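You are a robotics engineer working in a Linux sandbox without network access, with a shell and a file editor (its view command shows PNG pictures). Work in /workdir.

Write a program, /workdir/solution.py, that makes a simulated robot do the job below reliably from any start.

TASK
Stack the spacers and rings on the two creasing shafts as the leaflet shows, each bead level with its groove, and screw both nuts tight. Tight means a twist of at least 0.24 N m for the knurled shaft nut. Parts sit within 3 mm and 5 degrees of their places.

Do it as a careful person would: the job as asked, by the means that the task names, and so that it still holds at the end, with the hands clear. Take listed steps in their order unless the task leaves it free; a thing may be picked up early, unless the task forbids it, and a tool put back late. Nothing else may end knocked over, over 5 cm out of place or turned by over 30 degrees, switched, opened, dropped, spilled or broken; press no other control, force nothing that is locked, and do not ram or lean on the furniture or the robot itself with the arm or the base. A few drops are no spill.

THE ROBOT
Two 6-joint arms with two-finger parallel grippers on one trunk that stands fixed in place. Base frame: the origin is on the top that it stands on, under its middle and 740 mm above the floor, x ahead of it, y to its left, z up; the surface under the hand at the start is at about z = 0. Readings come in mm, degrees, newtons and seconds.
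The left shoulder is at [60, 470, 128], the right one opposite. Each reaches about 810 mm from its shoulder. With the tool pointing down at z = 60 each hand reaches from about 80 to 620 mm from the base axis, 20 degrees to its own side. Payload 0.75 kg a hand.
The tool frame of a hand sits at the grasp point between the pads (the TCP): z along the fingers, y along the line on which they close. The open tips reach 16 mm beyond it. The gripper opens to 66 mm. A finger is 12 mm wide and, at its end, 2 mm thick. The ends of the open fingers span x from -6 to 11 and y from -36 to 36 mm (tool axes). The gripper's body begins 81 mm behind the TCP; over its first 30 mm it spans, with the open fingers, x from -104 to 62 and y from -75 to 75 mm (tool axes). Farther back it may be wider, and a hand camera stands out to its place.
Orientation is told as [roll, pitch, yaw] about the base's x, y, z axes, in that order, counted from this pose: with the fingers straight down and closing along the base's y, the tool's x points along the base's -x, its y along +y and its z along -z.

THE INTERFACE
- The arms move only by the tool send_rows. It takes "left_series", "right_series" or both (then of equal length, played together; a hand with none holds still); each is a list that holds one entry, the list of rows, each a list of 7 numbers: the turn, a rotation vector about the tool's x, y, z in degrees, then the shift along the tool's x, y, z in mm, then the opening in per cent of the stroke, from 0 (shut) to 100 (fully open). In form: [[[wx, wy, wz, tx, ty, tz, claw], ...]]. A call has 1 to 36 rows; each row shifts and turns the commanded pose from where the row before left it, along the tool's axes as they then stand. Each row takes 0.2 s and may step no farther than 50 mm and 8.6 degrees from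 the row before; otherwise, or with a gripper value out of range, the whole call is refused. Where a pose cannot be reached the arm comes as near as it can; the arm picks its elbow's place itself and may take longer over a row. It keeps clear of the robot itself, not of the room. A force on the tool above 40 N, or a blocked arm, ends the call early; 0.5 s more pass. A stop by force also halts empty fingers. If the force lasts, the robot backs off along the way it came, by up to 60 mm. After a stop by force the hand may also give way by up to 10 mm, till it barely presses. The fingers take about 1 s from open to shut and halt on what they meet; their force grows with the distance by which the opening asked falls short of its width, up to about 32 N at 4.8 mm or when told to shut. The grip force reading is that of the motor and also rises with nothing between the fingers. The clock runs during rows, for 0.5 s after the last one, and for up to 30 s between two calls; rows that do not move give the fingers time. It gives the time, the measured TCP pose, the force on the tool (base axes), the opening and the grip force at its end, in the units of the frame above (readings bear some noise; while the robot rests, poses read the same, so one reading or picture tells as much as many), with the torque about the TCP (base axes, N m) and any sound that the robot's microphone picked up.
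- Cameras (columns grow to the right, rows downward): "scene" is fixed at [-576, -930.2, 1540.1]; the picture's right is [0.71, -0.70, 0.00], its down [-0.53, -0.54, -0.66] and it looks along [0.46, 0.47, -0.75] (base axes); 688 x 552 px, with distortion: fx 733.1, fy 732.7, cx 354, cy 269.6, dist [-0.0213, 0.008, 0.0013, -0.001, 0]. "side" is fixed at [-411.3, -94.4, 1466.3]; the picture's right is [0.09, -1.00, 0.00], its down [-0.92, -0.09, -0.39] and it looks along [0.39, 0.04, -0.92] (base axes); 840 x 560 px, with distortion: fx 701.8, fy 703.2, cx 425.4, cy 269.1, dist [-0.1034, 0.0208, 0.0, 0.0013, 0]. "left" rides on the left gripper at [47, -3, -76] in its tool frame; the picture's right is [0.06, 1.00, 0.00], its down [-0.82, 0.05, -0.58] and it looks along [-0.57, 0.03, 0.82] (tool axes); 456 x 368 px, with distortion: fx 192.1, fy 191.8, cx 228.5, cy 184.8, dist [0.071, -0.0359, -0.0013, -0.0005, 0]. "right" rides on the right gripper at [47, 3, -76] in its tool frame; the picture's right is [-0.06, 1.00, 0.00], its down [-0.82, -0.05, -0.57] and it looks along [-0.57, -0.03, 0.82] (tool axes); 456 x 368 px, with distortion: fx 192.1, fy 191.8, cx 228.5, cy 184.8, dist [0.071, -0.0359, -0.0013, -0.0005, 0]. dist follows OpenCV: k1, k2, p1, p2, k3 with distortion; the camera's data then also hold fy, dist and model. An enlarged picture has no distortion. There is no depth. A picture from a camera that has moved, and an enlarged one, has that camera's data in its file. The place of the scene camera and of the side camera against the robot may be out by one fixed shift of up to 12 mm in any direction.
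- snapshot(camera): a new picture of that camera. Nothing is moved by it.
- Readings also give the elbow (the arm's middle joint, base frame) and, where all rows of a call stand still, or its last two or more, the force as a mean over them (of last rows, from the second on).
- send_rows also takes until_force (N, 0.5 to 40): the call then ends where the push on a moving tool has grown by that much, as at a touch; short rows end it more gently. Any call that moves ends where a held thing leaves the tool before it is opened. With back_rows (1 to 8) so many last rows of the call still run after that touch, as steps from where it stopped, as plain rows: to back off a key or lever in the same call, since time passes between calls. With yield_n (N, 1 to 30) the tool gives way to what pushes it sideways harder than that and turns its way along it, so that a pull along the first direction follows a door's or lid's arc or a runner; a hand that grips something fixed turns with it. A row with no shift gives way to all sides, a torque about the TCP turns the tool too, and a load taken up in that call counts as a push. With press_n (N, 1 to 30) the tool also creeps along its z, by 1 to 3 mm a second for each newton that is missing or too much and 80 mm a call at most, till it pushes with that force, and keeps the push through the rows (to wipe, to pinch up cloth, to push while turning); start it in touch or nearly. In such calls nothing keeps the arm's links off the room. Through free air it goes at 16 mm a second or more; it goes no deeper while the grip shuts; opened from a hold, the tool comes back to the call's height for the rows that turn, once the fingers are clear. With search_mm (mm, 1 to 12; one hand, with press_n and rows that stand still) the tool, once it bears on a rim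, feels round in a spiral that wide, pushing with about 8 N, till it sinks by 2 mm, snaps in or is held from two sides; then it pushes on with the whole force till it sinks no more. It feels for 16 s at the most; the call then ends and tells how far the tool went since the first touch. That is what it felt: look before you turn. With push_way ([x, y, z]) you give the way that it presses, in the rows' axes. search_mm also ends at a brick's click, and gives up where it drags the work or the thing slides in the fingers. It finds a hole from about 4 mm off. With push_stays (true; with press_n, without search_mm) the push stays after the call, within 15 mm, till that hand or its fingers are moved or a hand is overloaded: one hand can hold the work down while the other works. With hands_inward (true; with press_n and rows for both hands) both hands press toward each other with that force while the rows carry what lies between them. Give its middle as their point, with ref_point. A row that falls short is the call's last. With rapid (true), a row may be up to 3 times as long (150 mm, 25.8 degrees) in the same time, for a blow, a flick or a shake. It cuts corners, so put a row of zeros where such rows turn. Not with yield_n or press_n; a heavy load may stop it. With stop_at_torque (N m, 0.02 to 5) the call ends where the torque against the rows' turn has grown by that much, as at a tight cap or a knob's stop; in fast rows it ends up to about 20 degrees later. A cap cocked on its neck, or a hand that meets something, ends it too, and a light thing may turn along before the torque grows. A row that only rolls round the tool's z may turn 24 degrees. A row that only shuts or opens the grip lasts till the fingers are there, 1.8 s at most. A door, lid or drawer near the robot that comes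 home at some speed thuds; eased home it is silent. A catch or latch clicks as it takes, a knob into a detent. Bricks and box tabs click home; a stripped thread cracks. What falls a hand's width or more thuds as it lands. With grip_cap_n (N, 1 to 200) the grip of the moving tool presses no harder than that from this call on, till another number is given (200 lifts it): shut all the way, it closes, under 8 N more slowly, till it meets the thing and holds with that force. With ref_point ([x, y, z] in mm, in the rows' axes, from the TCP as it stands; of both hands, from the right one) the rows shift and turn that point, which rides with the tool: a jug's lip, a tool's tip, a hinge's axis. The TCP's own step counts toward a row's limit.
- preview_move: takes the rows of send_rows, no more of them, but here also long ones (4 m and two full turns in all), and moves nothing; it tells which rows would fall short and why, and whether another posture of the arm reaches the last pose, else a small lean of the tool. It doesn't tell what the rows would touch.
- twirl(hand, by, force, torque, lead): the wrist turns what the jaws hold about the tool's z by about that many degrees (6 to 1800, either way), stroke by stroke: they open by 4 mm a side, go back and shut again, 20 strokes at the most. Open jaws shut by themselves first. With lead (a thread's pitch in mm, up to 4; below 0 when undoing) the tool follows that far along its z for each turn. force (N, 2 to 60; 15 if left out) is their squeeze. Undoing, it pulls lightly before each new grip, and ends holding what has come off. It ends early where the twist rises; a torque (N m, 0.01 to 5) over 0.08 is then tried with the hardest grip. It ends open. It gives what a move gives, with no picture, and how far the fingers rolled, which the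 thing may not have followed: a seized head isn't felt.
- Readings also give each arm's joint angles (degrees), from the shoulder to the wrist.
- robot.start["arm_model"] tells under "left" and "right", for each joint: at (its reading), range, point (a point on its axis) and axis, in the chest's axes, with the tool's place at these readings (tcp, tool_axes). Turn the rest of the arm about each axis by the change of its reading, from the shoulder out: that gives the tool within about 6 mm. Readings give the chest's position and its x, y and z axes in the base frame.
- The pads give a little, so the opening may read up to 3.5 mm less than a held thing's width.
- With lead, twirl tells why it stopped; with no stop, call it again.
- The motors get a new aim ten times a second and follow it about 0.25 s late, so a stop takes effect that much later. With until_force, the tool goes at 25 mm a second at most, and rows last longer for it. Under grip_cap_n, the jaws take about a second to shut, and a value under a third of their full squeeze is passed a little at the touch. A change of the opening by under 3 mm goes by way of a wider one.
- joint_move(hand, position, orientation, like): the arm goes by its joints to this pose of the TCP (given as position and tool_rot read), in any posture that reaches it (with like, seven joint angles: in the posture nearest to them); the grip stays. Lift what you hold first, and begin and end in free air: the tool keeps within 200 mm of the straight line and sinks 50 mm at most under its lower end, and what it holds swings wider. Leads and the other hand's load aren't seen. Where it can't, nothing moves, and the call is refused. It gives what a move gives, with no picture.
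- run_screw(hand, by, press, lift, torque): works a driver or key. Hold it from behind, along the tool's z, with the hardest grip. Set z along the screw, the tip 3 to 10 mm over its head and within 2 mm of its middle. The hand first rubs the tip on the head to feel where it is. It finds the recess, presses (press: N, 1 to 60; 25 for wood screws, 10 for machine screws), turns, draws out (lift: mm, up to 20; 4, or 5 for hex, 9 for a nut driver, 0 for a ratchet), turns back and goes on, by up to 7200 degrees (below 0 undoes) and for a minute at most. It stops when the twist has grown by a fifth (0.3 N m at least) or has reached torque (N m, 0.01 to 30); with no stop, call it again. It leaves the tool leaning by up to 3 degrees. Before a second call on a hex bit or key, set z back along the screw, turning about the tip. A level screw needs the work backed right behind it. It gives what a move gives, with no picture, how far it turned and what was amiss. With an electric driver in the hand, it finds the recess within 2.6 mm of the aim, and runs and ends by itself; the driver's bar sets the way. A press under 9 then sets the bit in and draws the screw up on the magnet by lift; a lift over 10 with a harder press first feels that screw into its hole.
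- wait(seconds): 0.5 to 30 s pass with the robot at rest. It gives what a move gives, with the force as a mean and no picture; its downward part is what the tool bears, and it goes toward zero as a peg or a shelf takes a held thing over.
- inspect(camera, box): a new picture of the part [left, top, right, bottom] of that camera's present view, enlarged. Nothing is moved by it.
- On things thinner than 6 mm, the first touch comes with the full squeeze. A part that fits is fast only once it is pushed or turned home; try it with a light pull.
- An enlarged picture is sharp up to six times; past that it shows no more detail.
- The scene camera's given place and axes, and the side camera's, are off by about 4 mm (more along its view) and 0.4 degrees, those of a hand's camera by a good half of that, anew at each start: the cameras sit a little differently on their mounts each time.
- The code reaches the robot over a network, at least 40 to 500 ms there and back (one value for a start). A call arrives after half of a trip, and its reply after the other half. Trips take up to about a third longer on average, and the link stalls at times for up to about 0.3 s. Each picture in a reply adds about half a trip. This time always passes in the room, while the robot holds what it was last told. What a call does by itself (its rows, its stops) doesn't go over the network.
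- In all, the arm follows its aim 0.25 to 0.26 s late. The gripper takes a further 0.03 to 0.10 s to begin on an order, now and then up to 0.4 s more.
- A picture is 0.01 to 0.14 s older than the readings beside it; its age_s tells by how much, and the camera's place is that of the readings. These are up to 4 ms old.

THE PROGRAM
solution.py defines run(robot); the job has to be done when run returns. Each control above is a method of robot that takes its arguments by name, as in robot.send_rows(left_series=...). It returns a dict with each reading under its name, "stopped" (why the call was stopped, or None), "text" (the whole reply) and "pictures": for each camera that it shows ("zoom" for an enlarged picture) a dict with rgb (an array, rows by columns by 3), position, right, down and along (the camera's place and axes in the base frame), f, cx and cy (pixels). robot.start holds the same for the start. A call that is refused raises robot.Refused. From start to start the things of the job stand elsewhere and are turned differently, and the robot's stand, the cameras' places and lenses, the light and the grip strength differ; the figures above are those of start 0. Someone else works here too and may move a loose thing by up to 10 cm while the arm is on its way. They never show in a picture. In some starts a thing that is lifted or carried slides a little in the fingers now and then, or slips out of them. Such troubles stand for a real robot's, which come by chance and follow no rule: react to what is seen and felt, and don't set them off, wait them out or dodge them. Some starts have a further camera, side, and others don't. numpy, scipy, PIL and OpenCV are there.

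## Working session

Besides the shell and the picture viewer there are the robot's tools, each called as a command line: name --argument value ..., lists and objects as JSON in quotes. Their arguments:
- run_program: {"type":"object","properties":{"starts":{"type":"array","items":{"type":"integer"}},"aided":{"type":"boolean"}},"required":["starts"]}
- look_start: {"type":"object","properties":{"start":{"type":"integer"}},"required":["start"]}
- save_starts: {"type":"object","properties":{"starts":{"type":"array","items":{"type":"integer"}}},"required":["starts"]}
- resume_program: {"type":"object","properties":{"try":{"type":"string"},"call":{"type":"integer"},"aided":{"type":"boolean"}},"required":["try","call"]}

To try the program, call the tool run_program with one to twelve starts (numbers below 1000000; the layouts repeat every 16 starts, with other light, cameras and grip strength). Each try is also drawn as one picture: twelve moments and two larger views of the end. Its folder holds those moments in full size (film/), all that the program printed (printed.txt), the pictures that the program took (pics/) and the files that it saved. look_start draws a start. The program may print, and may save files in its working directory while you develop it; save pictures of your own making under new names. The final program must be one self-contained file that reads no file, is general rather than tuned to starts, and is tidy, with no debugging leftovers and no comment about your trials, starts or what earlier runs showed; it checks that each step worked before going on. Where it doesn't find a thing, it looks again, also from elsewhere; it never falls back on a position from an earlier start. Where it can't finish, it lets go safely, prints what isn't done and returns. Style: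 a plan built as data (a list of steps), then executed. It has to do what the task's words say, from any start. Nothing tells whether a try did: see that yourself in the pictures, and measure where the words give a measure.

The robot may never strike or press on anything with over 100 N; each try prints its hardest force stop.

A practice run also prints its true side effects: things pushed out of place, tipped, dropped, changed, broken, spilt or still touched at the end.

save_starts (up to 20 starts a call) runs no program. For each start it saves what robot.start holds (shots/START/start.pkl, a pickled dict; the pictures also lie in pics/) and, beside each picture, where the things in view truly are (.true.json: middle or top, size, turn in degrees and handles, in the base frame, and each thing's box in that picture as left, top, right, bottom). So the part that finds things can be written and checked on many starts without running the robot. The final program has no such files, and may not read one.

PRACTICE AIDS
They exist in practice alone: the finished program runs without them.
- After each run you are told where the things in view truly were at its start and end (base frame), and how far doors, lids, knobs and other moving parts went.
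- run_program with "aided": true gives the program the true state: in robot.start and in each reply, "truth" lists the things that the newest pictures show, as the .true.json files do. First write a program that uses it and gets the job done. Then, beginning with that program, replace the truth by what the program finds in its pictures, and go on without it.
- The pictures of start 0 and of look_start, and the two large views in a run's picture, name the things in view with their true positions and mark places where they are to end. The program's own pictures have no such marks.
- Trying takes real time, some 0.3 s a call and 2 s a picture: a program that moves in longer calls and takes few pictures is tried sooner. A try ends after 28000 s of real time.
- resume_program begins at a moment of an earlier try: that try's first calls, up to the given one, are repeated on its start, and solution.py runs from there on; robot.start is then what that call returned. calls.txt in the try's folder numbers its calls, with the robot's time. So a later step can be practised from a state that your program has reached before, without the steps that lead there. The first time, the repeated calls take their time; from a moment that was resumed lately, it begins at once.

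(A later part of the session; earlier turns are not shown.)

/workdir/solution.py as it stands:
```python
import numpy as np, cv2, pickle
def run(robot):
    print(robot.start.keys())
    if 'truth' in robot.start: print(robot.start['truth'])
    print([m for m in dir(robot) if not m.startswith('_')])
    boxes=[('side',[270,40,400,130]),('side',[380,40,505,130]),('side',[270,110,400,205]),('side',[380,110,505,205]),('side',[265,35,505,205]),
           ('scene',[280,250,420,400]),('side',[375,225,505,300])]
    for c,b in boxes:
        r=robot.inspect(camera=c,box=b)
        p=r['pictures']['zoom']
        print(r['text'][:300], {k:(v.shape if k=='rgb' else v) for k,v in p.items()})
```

```bash
cd /workdir; python3 -c "
import pickle, json, glob
for s in list(range(16,32))+[1003,2004,3005,4007]:
    d=pickle.load(open(f'shots/{s}/start.pkl','rb'))
    T={}
    for f in glob.glob(f'shots/{s}/pics/*.true.json'):
        for t in json.load(open(f))['things']:
            T[(t['name'],tuple(t['centre']))]=t
    print(s,s%16, [(c,p['position'].round().tolist(),p['f']) for c,p in d['pictures'].items() if c in('scene','side')], d['left_position'],[k[1] for k in T if k[0]=='red spacer'])
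"
cat > dev/kin.py <<'EOF'
import numpy as np
from scipy.spatial.transform import Rotation as Rot
R0=np.diag([-1.,1,-1])
def rpy2R(r): return Rot.from_euler('xyz',r,degrees=True).as_matrix()@R0
def R2rpy(R): return Rot.from_matrix(R@R0).as_euler('xyz',degrees=True)
def pose(r,h): return np.array(r[h+'_position'],float), rpy2R(r[h+'_tool_rot'])
def rows_between(p0,Ra,p1,Rb,claw,step=30,ang=7):
    rv=Rot.from_matrix(Ra.T@Rb).as_rotvec(degrees=True)
    n=int(max(1,np.ceil(np.linalg.norm(p1-p0)/step),np.ceil(np.linalg.norm(rv)/ang)))
    out=[];R=Ra.copy();dR=Rot.from_rotvec(rv/n,degrees=True).as_matrix()
    for i in range(n):
        out.append([*map(float,rv/n),*map(float,R.T@(p1-p0)/n),claw]);R=R@dR
    return out
EOF
cat dev/kin.py > solution.py; cat >> solution.py <<'EOF'
import pickle,time
def run(robot):
    log=[]
    h='left'
    p,R=pose(robot.start,h)
    def go(p1,rpy,claw=100,tag='',**k):
        nonlocal p,R
        p1=np.array(p1,float);R1=rpy2R(rpy)
        rows=rows_between(p,R,p1,R1,claw)
        t=time.time()
        r=robot.send_rows(**{h+'_series':[rows]},**k)
        p,R=p1,R1
        print(tag,'cmd',p1,rpy,'got',r[h+'_position'],r[h+'_tool_rot'],r[h+'_force'],r[h+'_ft_torque'],r['time_s'],r['stopped'],list(r.get('pictures',{})),round(time.time()-t,1))
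        return r
    r=go([250,300,300],[0,0,-40]); print(r['text'])
    r=robot.wait(seconds=1); print(r['text'])
    r=go([170,60,260],[0,0,-75])
    r=robot.snapshot(camera='left'); print(r['text'], r.keys())
    r=robot.inspect(camera='scene',box=[200,0,440,190])
    r=robot.inspect(camera='side',box=[300,130,500,280])
    for dx in [1,2,3,4,5,6,5,4,3,2,1,0,-1,-2]:
        go([170+dx,60,260],[0,0,-75])
    for dx in [1,2,3,4,5,6,5,4,3,2,1,0,-1,-2]:
        go([168,60+dx,260],[0,0,-75])
    for dx in [2,4,6,8,10,8,6,4,2,0,-2,-4,-6]:
        go([168,58,260+dx],[0,0,-75])
    go([168,58,215],[0,0,-75],claw=50)
    r=robot.snapshot(camera='left')
    print(robot.preview_move(left_series=[[[0,0,0,-200,0,0,50]]])['text'])
EOF
```

```text
16 0 [('scene', [-790.0, -1629.0, 1443.0], 733.1), ('side', [-215.0, -247.0, 1112.0], 534.0)] [300.4, 470.1, 324.9] [(220.0, -53.0, 5.0)]
17 1 [('scene', [-330.0, -640.0, 860.0], 514.2), ('side', [-333.0, 124.0, 1490.0], 701.8)] [328.3, 259.3, 289.0] [(280.0, -4.0, 5.0)]
18 2 [('scene', [-881.0, -754.0, 1448.0], 733.1), ('side', [-158.0, -89.0, 1164.0], 549.4)] [300.7, 469.8, 324.9] [(280.0, 76.0, 5.0)]
19 3 [('scene', [-432.0, 470.0, 844.0], 719.9), ('side', [-74.0, -223.0, 1128.0], 525.9)] [300.6, 470.7, 325.2] [(305.0, 256.0, 5.0)]
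20 4 [('scene', [-443.0, -527.0, 1252.0], 733.1), ('side', [228.0, -236.0, 1500.0], 701.8)] [284.5, 49.2, 287.2] [(175.0, 185.0, 5.0)]
21 5 [('scene', [-158.0, -653.0, 909.0], 574.9), ('side', [-338.0, -221.0, 1443.0], 701.8)] [286.3, 41.3, 287.1] [(296.0, 77.0, 5.0)]
22 6 [('scene', [-274.0, -417.0, 1005.0], 499.5), ('side', [-130.0, 226.0, 1128.0], 514.6)] [300.7, 469.8, 325.1] [(205.0, 254.0, 5.0)]
23 7 [('scene', [-462.0, -640.0, 717.0], 705.8), ('side', [-112.0, -326.0, 1115.0], 537.7)] [300.6, 469.9, 324.8] [(282.0, 232.0, 5.0)]
24 8 [('scene', [-358.0, 396.0, 950.0], 533.4), ('side', [-93.0, -244.0, 1119.0], 676.4)] [300.9, 469.9, 324.7] [(19.0, 110.0, 5.0)]
25 9 [('scene', [-328.0, 478.0, 925.0], 556.1), ('side', [-110.0, -197.0, 1128.0], 593.3)] [300.7, 469.7, 324.9] [(-8.0, 296.0, 5.0)]
26 10 [('scene', [-370.0, -611.0, 770.0], 620.5), ('side', [26.0, -20.0, 1170.0], 487.1)] [300.8, 469.8, 325.1] [(72.0, 69.0, 5.0)]
27 11 [('scene', [-318.0, -510.0, 917.0], 595.2), ('side', [26.0, 10.0, 1177.0], 596.3)] [300.7, 469.8, 325.3] [(269.0, 361.0, 5.0)]
28 12 [('scene', [-496.0, -919.0, 868.0], 733.1), ('side', [100.0, -271.0, 1094.0], 592.4)] [278.6, 75.8, 287.6] [(106.0, -52.0, 5.0)]
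29 13 [('scene', [-286.0, -538.0, 897.0], 492.7), ('side', [-424.0, -62.0, 1433.0], 701.8)] [300.8, 470.2, 332.8] [(213.0, 106.0, 5.0)]
30 14 [('scene', [-681.0, -622.0, 935.0], 733.1), ('side', [-119.0, 284.0, 1084.0], 615.8)] [396.7, 469.6, 283.7] [(-38.0, 271.0, 5.0)]
31 15 [('scene', [-401.0, -678.0, 670.0], 600.9), ('side', [-140.0, -202.0, 1102.0], 659.7)] [271.1, 98.5, 287.8] [(28.0, 171.0, 5.0)]
1003 11 [('scene', [-346.0, -578.0, 866.0], 554.3), ('side', [-100.0, -65.0, 1152.0], 624.3)] [285.7, 42.9, 287.4] [(269.0, 361.0, 5.0)]
2004 4 [('scene', [-203.0, -552.0, 916.0], 733.1), ('side', [-23.0, 259.0, 1478.0], 635.8)] [283.4, 54.5, 287.1] [(175.0, 185.0, 5.0)]
3005 13 [('scene', [-570.0, -1092.0, 1453.0], 733.1), ('side', [23.0, 138.0, 1215.0], 436.9)] [300.9, 470.0, 325.4] [(213.0, 106.0, 5.0)]
4007 7 [('scene', [-465.0, -664.0, 681.0], 690.1), ('side', [-129.0, 275.0, 1129.0], 693.5)] [300.6, 470.0, 324.7] [(282.0, 232.0, 5.0)]
```

run_program --starts '[3]'

```text
start 3: the program ran to its end; ended at 42 s after 50 calls; force stops 0; side effects: none; picture: runs/004_start3/film.png
truly, at the start (base frame, mm): blue spacer middle [93.0, -106.0, 7.0], turned 107.0 degrees; brass bead ring middle [282.0, 118.0, 7.0], turned -143.0 degrees; silver spacer middle [235.0, 250.0, 21.0], turned -55.0 degrees; brass bead ring middle [75.0, 84.0, 7.0], turned -38.0 degrees; orange spacer middle [282.0, 21.0, 12.0], turned -41.0 degrees; red spacer middle [305.0, 256.0, 5.0], turned -87.0 degrees; black groove ring middle [365.0, -297.0, 11.0], turned 145.0 degrees; purple spacer middle [157.0, -150.0, 17.0], turned -140.0 degrees; black groove ring middle [273.0, -181.0, 11.0], turned 120.0 degrees; green spacer middle [238.0, -252.0, 10.0],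 turned -160.0 degrees; knurled shaft nut middle [100.0, 227.0, 8.0], turned 33.0 degrees; knurled shaft nut middle [33.0, -167.0, 8.0], turned -53.0 degrees; rubber feed roller middle [252.0, -635.0, 24.0], turned 180.0 degrees; roller rest middle [215.0, -635.0, 14.0], turned -90.0 degrees; brass glue roller middle [180.0, -641.0, 25.0], turned 180.0 degrees; glue trough middle [70.0, -645.0, 14.0], turned -90.0 degrees
truly, at the end (base frame, mm): blue spacer middle [93.0, -106.0, 7.0], turned 107.0 degrees; brass bead ring middle [282.0, 118.0, 7.0], turned -143.0 degrees; silver spacer middle [235.0, 250.0, 21.0], turned -55.0 degrees; brass bead ring middle [75.0, 84.0, 7.0], turned -38.0 degrees; orange spacer middle [282.0, 21.0, 12.0], turned -41.0 degrees; red spacer middle [305.0, 256.0, 5.0], turned -87.0 degrees; black groove ring middle [365.0, -297.0, 11.0], turned 145.0 degrees; purple spacer middle [157.0, -150.0, 17.0], turned -140.0 degrees; black groove ring middle [273.0, -181.0, 11.0], turned 120.0 degrees; green spacer middle [238.0, -252.0, 10.0], turned -160.0 degrees; knurled shaft nut middle [100.0, 227.0, 8.0], turned 33.0 degrees; knurled shaft nut middle [33.0, -167.0, 8.0], turned -53.0 degrees; leaflet middle [458.0, 117.0, 133.0], turned -84.0 degrees; rubber feed roller middle [252.0, -635.0, 24.0], turned 180.0 degrees; roller rest middle [215.0, -635.0, 14.0], turned -90.0 degrees; brass glue roller middle [180.0, -641.0, 25.0], turned 180.0 degrees
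ot [169.8, 62.3, 254.6] [0.6, 1.0, -74.9] [-2.5, 10.7, -6.6] [-0.22, -0.11, -0.02] 27.3 None [] 0.3
 cmd [168.  60. 260.] [0, 0, -75] got [169.9, 61.1, 256.1] [0.6, 0.8, -74.9] [-1.8, 11.2, -7.2] [-0.22, -0.09, -0.03] 28.2 None [] 0.4
 cmd [168.  59. 260.] [0, 0, -75] got [169.9, 61.0, 256.1] [0.6, 0.8, -74.9] [-2.8, 10.4, -5.6] [-0.15, -0.08, 0.0] 29.0 None [] 0.3
 cmd [168.  58. 260.] [0, 0, -75] got [169.7, 59.6, 256.0] [0.5, 0.8, -74.9] [-2.8, 12.6, -6.8] [-0.28, -0.11, 0.01] 29.8 None [] 0.6
 cmd [168.  58. 262.] [0, 0, -75] got [169.9, 59.8, 257.6] [0.5, 0.8, -74.9] [-2.8, 12.3, -7.3] [-0.27, -0.08, 0.0] 30.7 None [] 0.3
 cmd [168.  58. 264.] [0, 0, -75] got [169.6, 60.0, 259.7] [0.5, 0.8, -74.9] [-3.1, 12.2, -6.8] [-0.34, -0.1, -0.03] 31.5 None [] 0.3
 cmd [168.  58. 266.] [0, 0, -75] got [170.0, 58.6, 261.9] [0.5, 0.8, -74.9] [-3.0, 11.8, -7.4] [-0.29, -0.1, -0.02] 32.3 None [] 0.3
 cmd [168.  58. 268.] [0, 0, -75] got [169.1, 58.9, 262.9] [0.5, 0.9, -74.9] [-3.3, 10.9, -7.6] [-0.29, -0.09, -0.01] 33.1 None [] 0.3
 cmd [168.  58. 270.] [0, 0, -75] got [168.9, 59.5, 265.1] [0.5, 0.9, -74.9] [-2.9, 11.5, -7.1] [-0.24, -0.07, -0.01] 34.0 None [] 0.3
 cmd [168.  58. 268.] [0, 0, -75] got [169.0, 59.0, 264.8] [0.5, 0.9, -74.9] [-1.8, 6.7, -3.3] [0.01, -0.05, 0.04] 34.9 None [] 0.3
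 cmd [168.  58. 266.] [0, 0, -75] got [169.3, 58.0, 264.7] [0.5, 0.7, -74.9] [1.0, -1.5, 3.6] [0.35, 0.03, -0.05] 35.7 None [] 0.6
 cmd [168.  58. 264.] [0, 0, -75] got [169.3, 57.6, 261.5] [0.5, 0.7, -74.9] [1.1, -5.7, 4.4] [0.27, 0.03, 0.02] 36.5 None [] 0.3
 cmd [168.  58. 262.] [0, 0, -75] got [169.3, 57.4, 259.1] [0.5, 0.8, -74.9] [1.7, -5.1, 5.7] [0.24, 0.04, -0.02] 37.3 None [] 0.3
 cmd [168.  58. 260.] [0, 0, -75] got [169.1, 57.2, 256.4] [0.5, 0.8, -74.9] [2.0, -5.8, 5.3] [0.28, 0.06, -0.01] 38.1 None [] 0.3
 cmd [168.  58. 258.] [0, 0, -75] got [169.5, 57.0, 252.9] [0.6, 1.0, -74.9] [2.5, -8.7, 5.8] [0.22, 0.18, -0.02] 39.0 None [] 0.3
 cmd [168.  58. 256.] [0, 0, -75] got [169.6, 56.9, 251.5] [0.6, 0.9, -74.9] [1.8, -7.8, 5.6] [0.25, 0.08, -0.01] 39.8 None [] 0.3
 cmd [168.  58. 254.] [0, 0, -75] got [169.6, 56.8, 248.6] [0.6, 1.0, -74.9] [2.3, -8.7, 5.8] [0.28, 0.12, -0.01] 40.6 None [] 0.3
 cmd [168.  58. 215.] [0, 0, -75] got [169.7, 57.0, 205.6] [0.7, 1.9, -74.9] [3.1, -14.7, 3.7] [0.24, 0.13, 0.04] 41.6 None [] 0.7
left hand would fall short: row 1 (row 1: the arm is stretched; short by 92.0 mm and 0.0 degrees; no clear posture reaches the last pose from here)
```

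```bash
cd /workdir; cut -c1-150 runs/004_start3/printed.txt | grep -v -e right_ -e chest| head -62; ls runs/004_start3/pics; python3 -c "
import cv2,glob,numpy as np
f=sorted(glob.glob('runs/004_start3/pics/*.png'))[4:];print(f)
ims=[cv2.imread(x) for x in f]
a=np.hstack([cv2.resize(ims[0],None,fx=1.675,fy=1.675),cv2.resize(ims[3],None,fx=1.675,fy=1.675)])
b=np.hstack([ims[1][:548],ims[2][:548]])
w=min(a.shape[1],b.shape[1])
cv2.imwrite('dev/a.png',np.vstack([a[:,:w],b[:,:w]]))
"
```

```text
 cmd [250. 300. 300.] [0, 0, -40] got [248.1, 303.6, 299.7] [0.5, 0.4, -39.7] [-4.3, 4.9, -5.5] [0.23, 0.2, 0.02] 2.2 None [] 0.7
time_s: 2.2
left_position: [248.1, 303.6, 299.7]
left_tool_rot: [0.5, 0.4, -39.7]
left_force: [-4.3, 4.9, -5.5]
left_ft_torque: [0.23, 0.2, 0.02]
left_gripper_width: 65.9
left_grasp_force: 0.1
left_joint angles: [41.9, -18.6, 0.0, 95.5, -0.5, 103.6, 2.0]
left_elbow: [27.7, 496.6, 430.0]
left joints allow a turn about the tool's z of: [170.0, -170.0]
time_s: 3.8
left_position: [248.3, 303.1, 299.9]
left_tool_rot: [0.5, 0.4, -39.8]
left_force: [-3.6, 4.1, -5.5]
left_mean force: [-4.3, 4.5, -5.28]
left_ft_torque: [0.14, 0.19, -0.01]
left_gripper_width: 65.9
left_grasp_force: 0.1
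left_joint angles: [42.0, -18.6, 0.0, 95.4, -0.5, 103.6, 2.0]
left_elbow: [27.7, 496.6, 430.0]
 cmd [170.  60. 260.] [0, 0, -75] got [171.9, 62.4, 253.7] [0.6, 0.7, -74.6] [-3.1, 11.4, -6.9] [-0.23, -0.11, 0.05] 6.2 None [] 0.8
taken dict_keys(['stopped', 'text', 'taken', 'pictures'])
 cmd [171.  60. 260.] [0, 0, -75] got [172.0, 61.4, 253.9] [0.6, 0.8, -74.8] [-3.6, 11.2, -6.2] [-0.18, -0.15, 0.03] 7.6 None [] 0.4
 cmd [172.  60. 260.] [0, 0, -75] got [172.2, 61.0, 254.6] [0.6, 0.8, -75.0] [-3.3, 12.3, -6.5] [-0.24, -0.15, 0.02] 8.5 None [] 0.3
 cmd [173.  60. 260.] [0, 0, -75] got [172.3, 60.9, 254.7] [0.6, 0.7, -75.0] [-2.8, 12.0, -7.3] [-0.22, -0.14, 0.04] 9.3 None [] 0.3
 cmd [174.  60. 260.] [0, 0, -75] got [173.5, 61.0, 254.8] [0.6, 0.7, -74.9] [-3.3, 10.6, -7.1] [-0.21, -0.14, 0.03] 10.1 None [] 0.3
 cmd [175.  60. 260.] [0, 0, -75] got [174.4, 60.7, 255.2] [0.6, 0.7, -75.0] [-3.9, 12.5, -7.8] [-0.25, -0.15, 0.04] 10.9 None [] 0.4
 cmd [176.  60. 260.] [0, 0, -75] got [175.6, 61.3, 255.3] [0.6, 0.7, -74.9] [-2.7, 9.6, -5.2] [-0.2, -0.11, 0.05] 11.7 None [] 0.3
 cmd [175.  60. 260.] [0, 0, -75] got [175.6, 61.2, 255.4] [0.6, 0.7, -74.9] [-3.2, 8.7, -5.0] [-0.15, -0.09, 0.03] 12.6 None [] 0.6
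 cmd [174.  60. 260.] [0, 0, -75] got [175.5, 61.6, 255.5] [0.6, 0.9, -74.9] [-2.8, 11.4, -6.5] [-0.22, -0.13, 0.01] 13.4 None [] 0.4
 cmd [173.  60. 260.] [0, 0, -75] got [175.5, 61.5, 255.8] [0.6, 0.8, -74.9] [-3.1, 11.7, -7.8] [-0.26, -0.15, 0.0] 14.2 None [] 0.3
 cmd [172.  60. 260.] [0, 0, -75] got [174.4, 60.9, 255.7] [0.6, 0.8, -74.9] [-1.3, 5.8, -2.9] [-0.02, -0.13, 0.02] 15.0 None [] 0.3
 cmd [171.  60. 260.] [0, 0, -75] got [172.8, 60.3, 255.8] [0.6, 0.8, -74.9] [0.7, -0.4, 1.1] [0.09, -0.05, -0.05] 15.9 None [] 0.3
 cmd [170.  60. 260.] [0, 0, -75] got [172.8, 60.3, 255.7] [0.6, 0.8, -74.9] [0.8, -0.5, 1.3] [0.11, -0.03, -0.01] 16.7 None [] 0.3
 cmd [169.  60. 260.] [0, 0, -75] got [171.6, 60.2, 255.7] [0.6, 0.8, -74.9] [0.0, 0.3, -0.1] [-0.11, -0.14, -0.01] 17.5 None [] 0.3
 cmd [168.  60. 260.] [0, 0, -75] got [170.6, 60.0, 255.6] [0.6, 0.8, -74.9] [0.7, 0.5, -0.5] [-0.12, -0.05, 0.0] 18.3 None [] 0.6
 cmd [168.  61. 260.] [0, 0, -75] got [170.5, 60.0, 255.5] [0.6, 0.8, -74.9] [2.3, -7.9, 4.1] [0.07, -0.06, -0.01] 19.1 None [] 0.3
 cmd [168.  62. 260.] [0, 0, -75] got [170.0, 61.1, 253.5] [0.6, 1.3, -74.9] [3.1, -11.5, 5.8] [0.27, 0.02, 0.02] 19.9 None [] 0.3
 cmd [168.  63. 260.] [0, 0, -75] got [169.9, 61.4, 252.5] [0.6, 1.4, -74.9] [3.3, -12.7, 6.4] [0.31, 0.0, 0.01] 20.8 None [] 0.3
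 cmd [168.  64. 260.] [0, 0, -75] got [169.7, 62.1, 249.6] [0.6, 1.7, -74.9] [4.1, -15.5, 6.8] [0.27, 0.03, 0.02] 21.6 None [] 0.3
 cmd [168.  65. 260.] [0, 0, -75] got [169.7, 62.6, 250.3] [0.6, 1.6, -74.9] [4.5, -15.7, 5.0] [0.16, 0.0, 0.02] 22.4 None [] 0.3
 cmd [168.  66. 260.] [0, 0, -75] got [169.5, 63.9, 250.1] [0.6, 1.7, -74.9] [3.5, -15.9, 6.4] [0.3, 0.07, 0.01] 23.2 None [] 0.3
 cmd [168.  65. 260.] [0, 0, -75] got [169.5, 63.9, 250.2] [0.6, 1.7, -74.9] [1.3, -4.7, 1.0] [0.15, -0.02, 0.01] 24.0 None [] 0.6
 cmd [168.  64. 260.] [0, 0, -75] got [169.5, 63.9, 250.3] [0.6, 1.7, -74.9] [0.2, 1.1, -4.8] [-0.2, -0.09, 0.03] 24.8 None [] 0.3
 cmd [168.  63. 260.] [0, 0, -75] got [169.5, 63.2, 251.2] [0.6, 1.4, -74.9] [-1.2, 5.0, -6.0] [-0.23, -0.11, 0.0] 25.6 None [] 0.4
 cmd [168.  62. 260.] [0, 0, -75] got [169.6, 62.9, 253.7] [0.6, 1.2, -74.9] [-1.9, 8.4, -6.6] [-0.28, -0.12, 0.02] 26.5 None [] 0.3
 cmd [168.  61. 260.] [0, 0, -75] got [169.8, 62.3, 254.6] [0.6, 1.0, -74.9] [-2.5, 10.7, -6.6] [-0.22, -0.11, -0.02] 27.3 None [] 0.3
 cmd [168.  60. 260.] [0, 0, -75] got [169.9, 61.1, 256.1] [0.6, 0.8, -74.9] [-1.8, 11.2, -7.2] [-0.22, -0.09, -0.03] 28.2 None [] 0.4
 cmd [168.  59. 260.] [0, 0, -75] got [169.9, 61.0, 256.1] [0.6, 0.8, -74.9] [-2.8, 10.4, -5.6] [-0.15, -0.08, 0.0] 29.0 None [] 0.3
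 cmd [168.  58. 260.] [0, 0, -75] got [169.7, 59.6, 256.0] [0.5, 0.8, -74.9] [-2.8, 12.6, -6.8] [-0.28, -0.11, 0.01] 29.8 None [] 0.6
 cmd [168.  58. 262.] [0, 0, -75] got [169.9, 59.8, 257.6] [0.5, 0.8, -74.9] [-2.8, 12.3, -7.3] [-0.27, -0.08, 0.0] 30.7 None [] 0.3
 cmd [168.  58. 264.] [0, 0, -75] got [169.6, 60.0, 259.7] [0.5, 0.8, -74.9] [-3.1, 12.2, -6.8] [-0.34, -0.1, -0.03] 31.5 None [] 0.3
 cmd [168.  58. 266.] [0, 0, -75] got [170.0, 58.6, 261.9] [0.5, 0.8, -74.9] [-3.0, 11.8, -7.4] [-0.29, -0.1, -0.02] 32.3 None [] 0.3
 cmd [168.  58. 268.] [0, 0, -75] got [169.1, 58.9, 262.9] [0.5, 0.9, -74.9] [-3.3, 10.9, -7.6] [-0.29, -0.09, -0.01] 33.1 None [] 0.3
 cmd [168.  58. 270.] [0, 0, -75] got [168.9, 59.5, 265.1] [0.5, 0.9, -74.9] [-2.9, 11.5, -7.1] [-0.24, -0.07, -0.01] 34.0 None [] 0.3
 cmd [168.  58. 268.] [0, 0, -75] got [169.0, 59.0, 264.8] [0.5, 0.9, -74.9] [-1.8, 6.7, -3.3] [0.01, -0.05, 0.04] 34.9 None [] 0.3
 cmd [168.  58. 266.] [0, 0, -75] got [169.3, 58.0, 264.7] [0.5, 0.7, -74.9] [1.0, -1.5, 3.6] [0.35, 0.03, -0.05] 35.7 None [] 0.6
 cmd [168.  58. 264.] [0, 0, -75] got [169.3, 57.6, 261.5] [0.5, 0.7, -74.9] [1.1, -5.7, 4.4] [0.27, 0.03, 0.02] 36.5 None [] 0.3
 cmd [168.  58. 262.] [0, 0, -75] got [169.3, 57.4, 259.1] [0.5, 0.8, -74.9] [1.7, -5.1, 5.7] [0.24, 0.04, -0.02] 37.3 None [] 0.3
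 cmd [168.  58. 260.] [0, 0, -75] got [169.1, 57.2, 256.4] [0.5, 0.8, -74.9] [2.0, -5.8, 5.3] [0.28, 0.06, -0.01] 38.1 None [] 0.3
 cmd [168.  58. 258.] [0, 0, -75] got [169.5, 57.0, 252.9] [0.6, 1.0, -74.9] [2.5, -8.7, 5.8] [0.22, 0.18, -0.02] 39.0 None [] 0.3
000_left.json
000_left.png
000_right.json
000_right.png
000_scene.json
000_scene.png
000_side.json
000_side.png
005_left.json
005_left.png
006_zoom.json
006_zoom.png
007_zoom.json
007_zoom.png
056_left.json
056_left.png
['runs/004_start3/pics/005_left.png', 'runs/004_start3/pics/006_zoom.png', 'runs/004_start3/pics/007_zoom.png', 'runs/004_start3/pics/056_left.png']
```

View /workdir/dev/a.png

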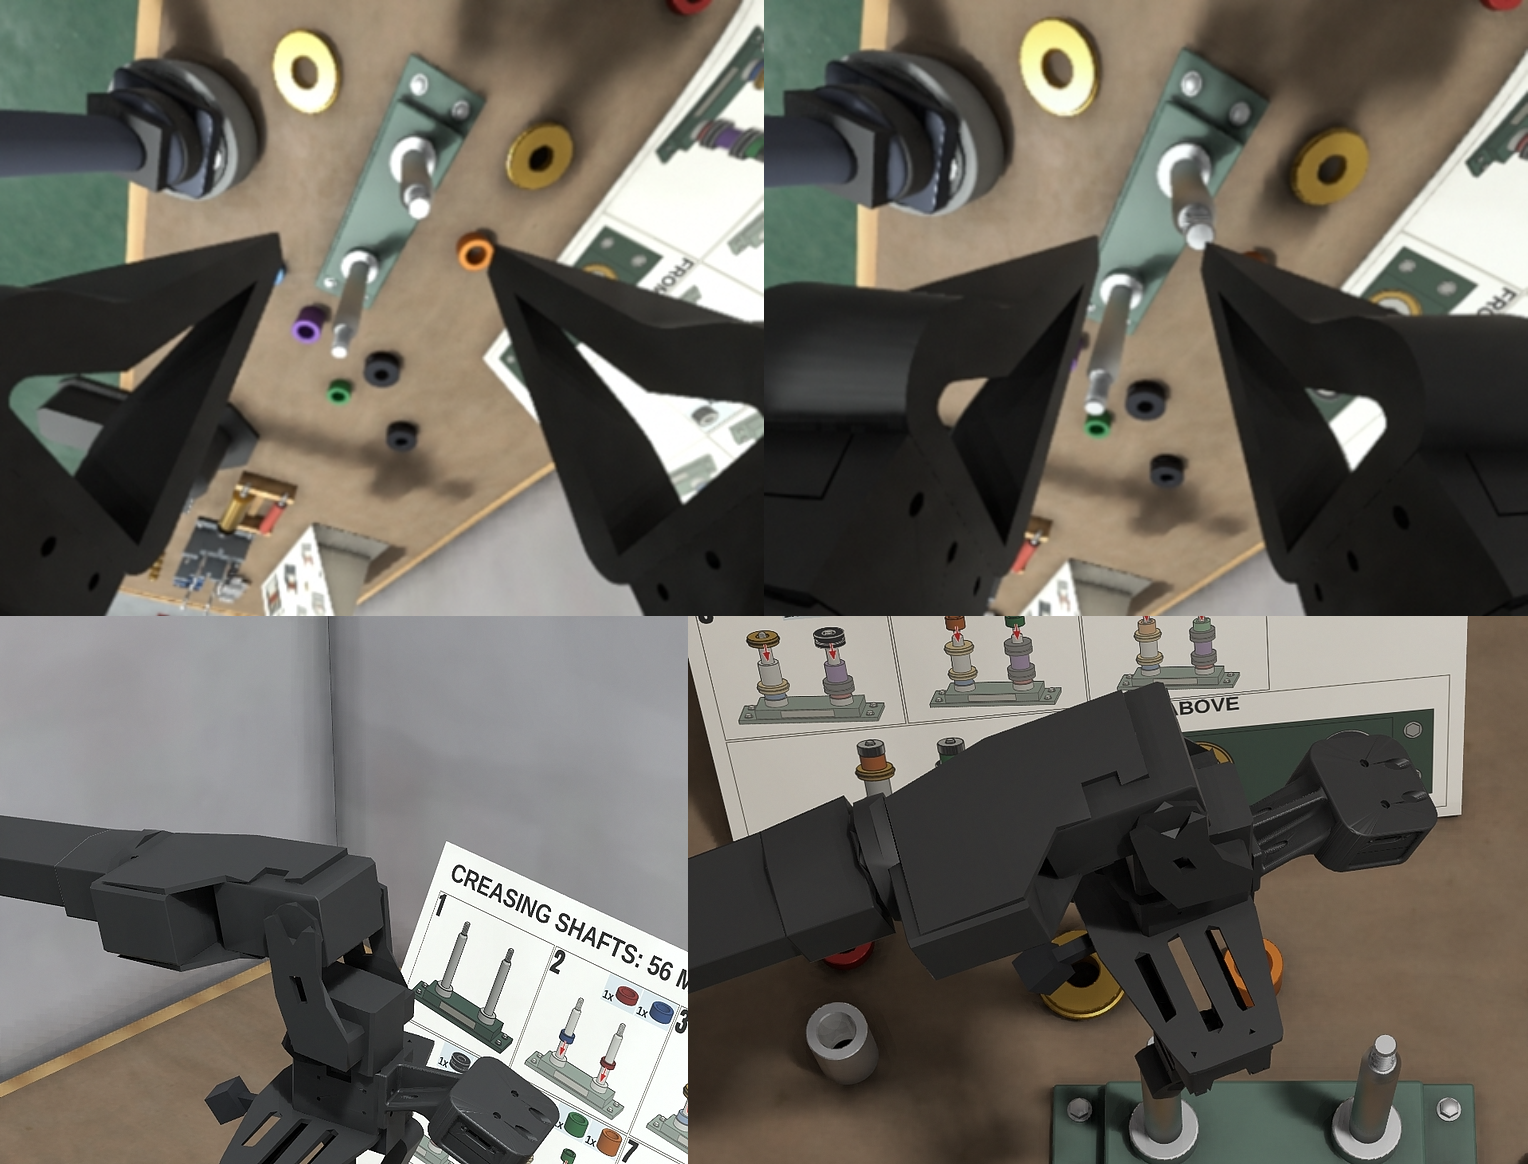

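```bash
cd /workdir; cat > dev/cam.py <<'EOF'
import numpy as np, cv2, json
def load(path):
    d=json.load(open(path+'.json')); d={k:(np.array(v) if isinstance(v,list) else v) for k,v in d.items()}
    d['rgb']=cv2.imread(path+'.png')[:,:,::-1].copy(); return d
def ray(p,u,v):
    K=np.array([[p['f'],0,p['cx']],[0,p.get('fy',p['f']),p['cy']],[0,0,1.]])
    x,y=cv2.undistortPoints(np.array([[[u,v]]],float),K,p.get('dist'))[0,0]
    d=p['right']*x+p['down']*y+p['along']; return d/np.linalg.norm(d)
def tri(obs):
    A=np.zeros((3,3));b=np.zeros(3)
    for p,u,v in obs:
        d=ray(p,u,v);M=np.eye(3)-np.outer(d,d);A+=M;b+=M@p['position']
    x=np.linalg.solve(A,b)
    return x,[np.linalg.norm(np.cross(x-p['position'],ray(p,u,v))) for p,u,v in obs]
EOF
python3 -c "
import sys; sys.path.insert(0,'dev')
from cam import *
a=load('runs/002_start3/pics/006_zoom'); b=load('runs/002_start3/pics/007_zoom')
F={'tipL':((233.5,42),(932,161)),'tipR':((405,181),(1326,160)),'colL':((242.5,238),(942,305)),'colR':((400,379),(1294,305)),
'b1':((148,241),(794,392)),'b2':((210,199),(796,272)),'b3':((440,508),(1440,391)),'b4':((506,458),(1436,271)),'c1':((107,247),(749,442)),'c2':((551,466),(1480,231)),
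'blk':((398,479),(1394,412)),'blk2':((498,409),(1390,226)),'orange':((470,207),(1097,18)),'brass':((338,117),(800,33))}
for k,(p,q) in F.items():
    x,e=tri([(a,*p),(b,q[0]-688,q[1])]);print(k,x.round(1),np.round(e,1))
"
```

```text
tipL [177.   61.6 175.6] [1. 1.]
tipR [176.9 -47.3 175.7] [1.1 1.1]
colL [176.   61.1  49.4] [0.9 0.9]
colR [176.  -47.7  47.6] [1.2 1.2]
b1 [155.6 108.1  23.2] [1.2 1.2]
b2 [194.4 108.1  24.8] [1.6 1.6]
b3 [156.5 -95.3  18.9] [1.3 1.3]
b4 [196.4 -95.6  19.1] [1.2 1.2]
c1 [141.  122.3  17.7] [1. 1.]
c2 [ 210.6 -110.4   15.8] [1.7 1.7]
blk [145.8 -79.2  33.2] [1. 1.]
blk2 [206.9 -79.9  30.8] [1.9 1.9]
orange [276.3  12.   37.3] [1.1 1.1]
brass [276.5 107.8  25.3] [0.8 0.8]
```

```bash
cd /workdir; cat dev/kin.py > solution.py; cat >> solution.py <<'EOF'
import pickle,time
def run(robot):
    log=[]
    S={h:list(pose(robot.start,h)) for h in('left','right')}
    def go(h,p1,rpy,claw=100,**k):
        p,R=S[h]
        p1=np.array(p1,float);R1=rpy2R(rpy)
        rows=rows_between(p,R,p1,R1,claw)
        r=robot.send_rows(**{h+'_series':[rows+[[0]*6+[claw]]]},**k)
        S[h]=[p1,R1]
        if r['stopped']: print(r['stopped'])
        return r
    def shot(h,r,boxes=([0,0,456,368],)):
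        for b in boxes:
            t=time.time()
            z=robot.inspect(camera=h,box=b)['pictures']['zoom']
            log.append(dict(h=h,r={k:v for k,v in r.items() if k!='text'},pic=z,cmd=S[h]))
            print(z['rgb'].shape,z['f'],round(time.time()-t,2))
    for h,s in(('left',1),('right',-1)):
        r=go(h,[300,470*s,325],[0,0,0]);shot(h,r)
        r=go(h,[250,300*s,300],[0,0,-40*s]);shot(h,r)
        for P,o in [([180,120*s,260],[0,0,-75*s]),([180,65*s,230],[0,0,-75*s]),([180,65*s,200],[0,0,-75*s]),([180,50*s,200],[0,0,-75*s]),([180,70*s,200],[0,0,-75*s]),
                    ([190,70*s,200],[0,0,-75*s]),([170,70*s,200],[0,0,-75*s]),([180,65*s,220],[0,0,-75*s]),([180,65*s,220],[0,0,-45*s]),([180,65*s,220],[0,0,0]),([180,65*s,220],[0,0,-120*s]),([180,65*s,220],[0,0,-170*s]),
                    ([180,65*s,220],[0,0,-80*s]),([180,-45*s,220],[0,0,-80*s]),([180,-45*s,200],[0,0,-80*s]),([180,-55*s,200],[0,0,-80*s]),([180,-35*s,200],[0,0,-80*s]),([180,-45*s,260],[0,0,-80*s]),
                    ([180,160*s,240],[-20*s,0,-80*s]),([180,160*s,240],[0,-25,-80*s]),([180,160*s,240],[0,20,-80*s]),([180,200*s,200],[0,0,-70*s]),([180,200*s,150],[0,0,-70*s]),([100,200*s,180],[0,0,-70*s]),([260,240*s,180],[0,0,-70*s]),([200,300*s,200],[0,0,-70*s]),([200,300*s,280],[0,0,-70*s])]:
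            r=go(h,P,o);shot(h,r)
            if P==[180,65*s,200]: shot(h,r,([170,20,330,190],[215,95,291,160]))
        r=go(h,[300,470*s,325],[0,0,0])
    pickle.dump((log,robot.start),open('log.pkl','wb'))
    for b in ([305,250,345,290],[300,300,345,340]): robot.inspect(camera='scene',box=b)
EOF
cat > dev/short.py <<'EOF'
EOF
```

```text
(no output)
```

run_program --starts '[3]' --aided true

```text
start 3: the program ran to its end; ended at 115 s after 124 calls; force stops 0; side effects: none; picture: runs/005_start3/film.png
truly, at the start (base frame, mm): blue spacer middle [93.0, -106.0, 7.0], turned 107.0 degrees; brass bead ring middle [282.0, 118.0, 7.0], turned -143.0 degrees; silver spacer middle [235.0, 250.0, 21.0], turned -55.0 degrees; brass bead ring middle [75.0, 84.0, 7.0], turned -38.0 degrees; orange spacer middle [282.0, 21.0, 12.0], turned -41.0 degrees; red spacer middle [305.0, 256.0, 5.0], turned -87.0 degrees; black groove ring middle [365.0, -297.0, 11.0], turned 145.0 degrees; purple spacer middle [157.0, -150.0, 17.0], turned -140.0 degrees; black groove ring middle [273.0, -181.0, 11.0], turned 120.0 degrees; green spacer middle [238.0, -252.0, 10.0], turned -160.0 degrees; knurled shaft nut middle [100.0, 227.0, 8.0], turned 33.0 degrees; knurled shaft nut middle [33.0, -167.0, 8.0], turned -53.0 degrees; rubber feed roller middle [252.0, -635.0, 24.0], turned 180.0 degrees; roller rest middle [215.0, -635.0, 14.0], turned -90.0 degrees; brass glue roller middle [180.0, -641.0, 25.0], turned 180.0 degrees; glue trough middle [70.0, -645.0, 14.0], turned -90.0 degrees
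truly, at the end (base frame, mm): blue spacer middle [93.0, -106.0, 7.0], turned 107.0 degrees; brass bead ring middle [282.0, 118.0, 7.0], turned -143.0 degrees; silver spacer middle [235.0, 250.0, 21.0], turned -55.0 degrees; brass bead ring middle [75.0, 84.0, 7.0], turned -38.0 degrees; orange spacer middle [282.0, 21.0, 12.0], turned -41.0 degrees; red spacer middle [305.0, 256.0, 5.0], turned -87.0 degrees; black groove ring middle [365.0, -297.0, 11.0], turned 145.0 degrees; purple spacer middle [157.0, -150.0, 17.0], turned -140.0 degrees; black groove ring middle [273.0, -181.0, 11.0], turned 120.0 degrees; green spacer middle [238.0, -252.0, 10.0], turned -160.0 degrees; knurled shaft nut middle [100.0, 227.0, 8.0], turned 33.0 degrees; knurled shaft nut middle [33.0, -167.0, 8.0], turned -53.0 degrees; rubber feed roller middle [252.0, -635.0, 24.0], turned 180.0 degrees; roller rest middle [215.0, -635.0, 14.0], turned -90.0 degrees; brass glue roller middle [180.0, -641.0, 25.0], turned 180.0 degrees; glue trough middle [70.0, -645.0, 14.0], turned -90.0 degrees
(373, 456, 3) 177.5 0.48
(373, 456, 3) 177.5 0.51
(373, 456, 3) 177.5 0.92
(373, 456, 3) 177.5 0.5
(373, 456, 3) 177.5 0.5
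(373, 456, 3) 434.6 0.46
(373, 456, 3) 1118.2 0.41
(373, 456, 3) 177.5 0.44
(373, 456, 3) 177.5 0.68
(373, 456, 3) 177.5 0.51
(373, 456, 3) 177.5 0.5
(373, 456, 3) 177.5 0.52
(373, 456, 3) 177.5 0.76
(373, 456, 3) 177.5 0.54
(373, 456, 3) 177.5 0.87
(373, 456, 3) 177.5 0.69
(373, 456, 3) 177.5 0.78
(373, 456, 3) 177.5 0.54
(373, 456, 3) 177.5 0.49
(373, 456, 3) 177.5 0.49
(373, 456, 3) 177.5 0.76
(373, 456, 3) 177.5 0.49
(373, 456, 3) 177.5 0.58
(373, 456, 3) 177.5 0.78
(373, 456, 3) 177.5 0.56
(373, 456, 3) 177.5 0.69
(373, 456, 3) 177.5 0.81
(373, 456, 3) 177.5 0.54
(373, 456, 3) 177.5 0.56
(373, 456, 3) 177.5 0.79
(373, 456, 3) 177.5 0.5
(373, 456, 3) 177.5 0.77
(373, 456, 3) 177.5 0.54
(373, 456, 3) 177.5 0.55
(373, 456, 3) 177.5 0.84
(373, 456, 3) 177.5 0.53
(373, 456, 3) 434.6 0.51
(373, 456, 3) 1118.2 0.51
(373, 456, 3) 177.5 0.54
(373, 456, 3) 177.5 0.51
(373, 456, 3) 177.5 0.78
(373, 456, 3) 177.5 0.46
(373, 456, 3) 177.5 0.52
(373, 456, 3) 177.5 0.6
(373, 456, 3) 177.5 0.8
(373, 456, 3) 177.5 0.58
(373, 456, 3) 177.5 1.02
(373, 456, 3) 177.5 0.71
(373, 456, 3) 177.5 1.02
(373, 456, 3) 177.5 0.54
(373, 456, 3) 177.5 0.57
(373, 456, 3) 177.5 0.5
(373, 456, 3) 177.5 0.52
(373, 456, 3) 177.5 0.87
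(373, 456, 3) 177.5 0.54
(373, 456, 3) 177.5 0.55
(373, 456, 3) 177.5 0.75
(373, 456, 3) 177.5 0.45
(373, 456, 3) 177.5 0.5
(373, 456, 3) 177.5 0.54
(373, 456, 3) 177.5 0.77
(373, 456, 3) 177.5 0.47
```

```bash
cd /workdir; ls runs/005_start3; python3 -c "
import cv2,glob,numpy as np,pickle
log,st=pickle.load(open('runs/005_start3/log.pkl','rb'))
ims=[l['pic']['rgb'][:,:,::-1] for l in log]
print(len(ims))
sel=[4,5,6,35,36,37,17,22,23]
cv2.imwrite('dev/a.png',np.vstack([np.hstack([ims[i] for i in sel[k*3:k*3+3]]) for k in range(3)]))
f=sorted(glob.glob('runs/005_start3/pics/*.png'))[-2:]
cv2.imwrite('dev/b.png',np.hstack([cv2.imread(x) for x in f]))
"
```

```text
calls.txt
film
film.png
log.pkl
pics
printed.txt
solution.py
62
```

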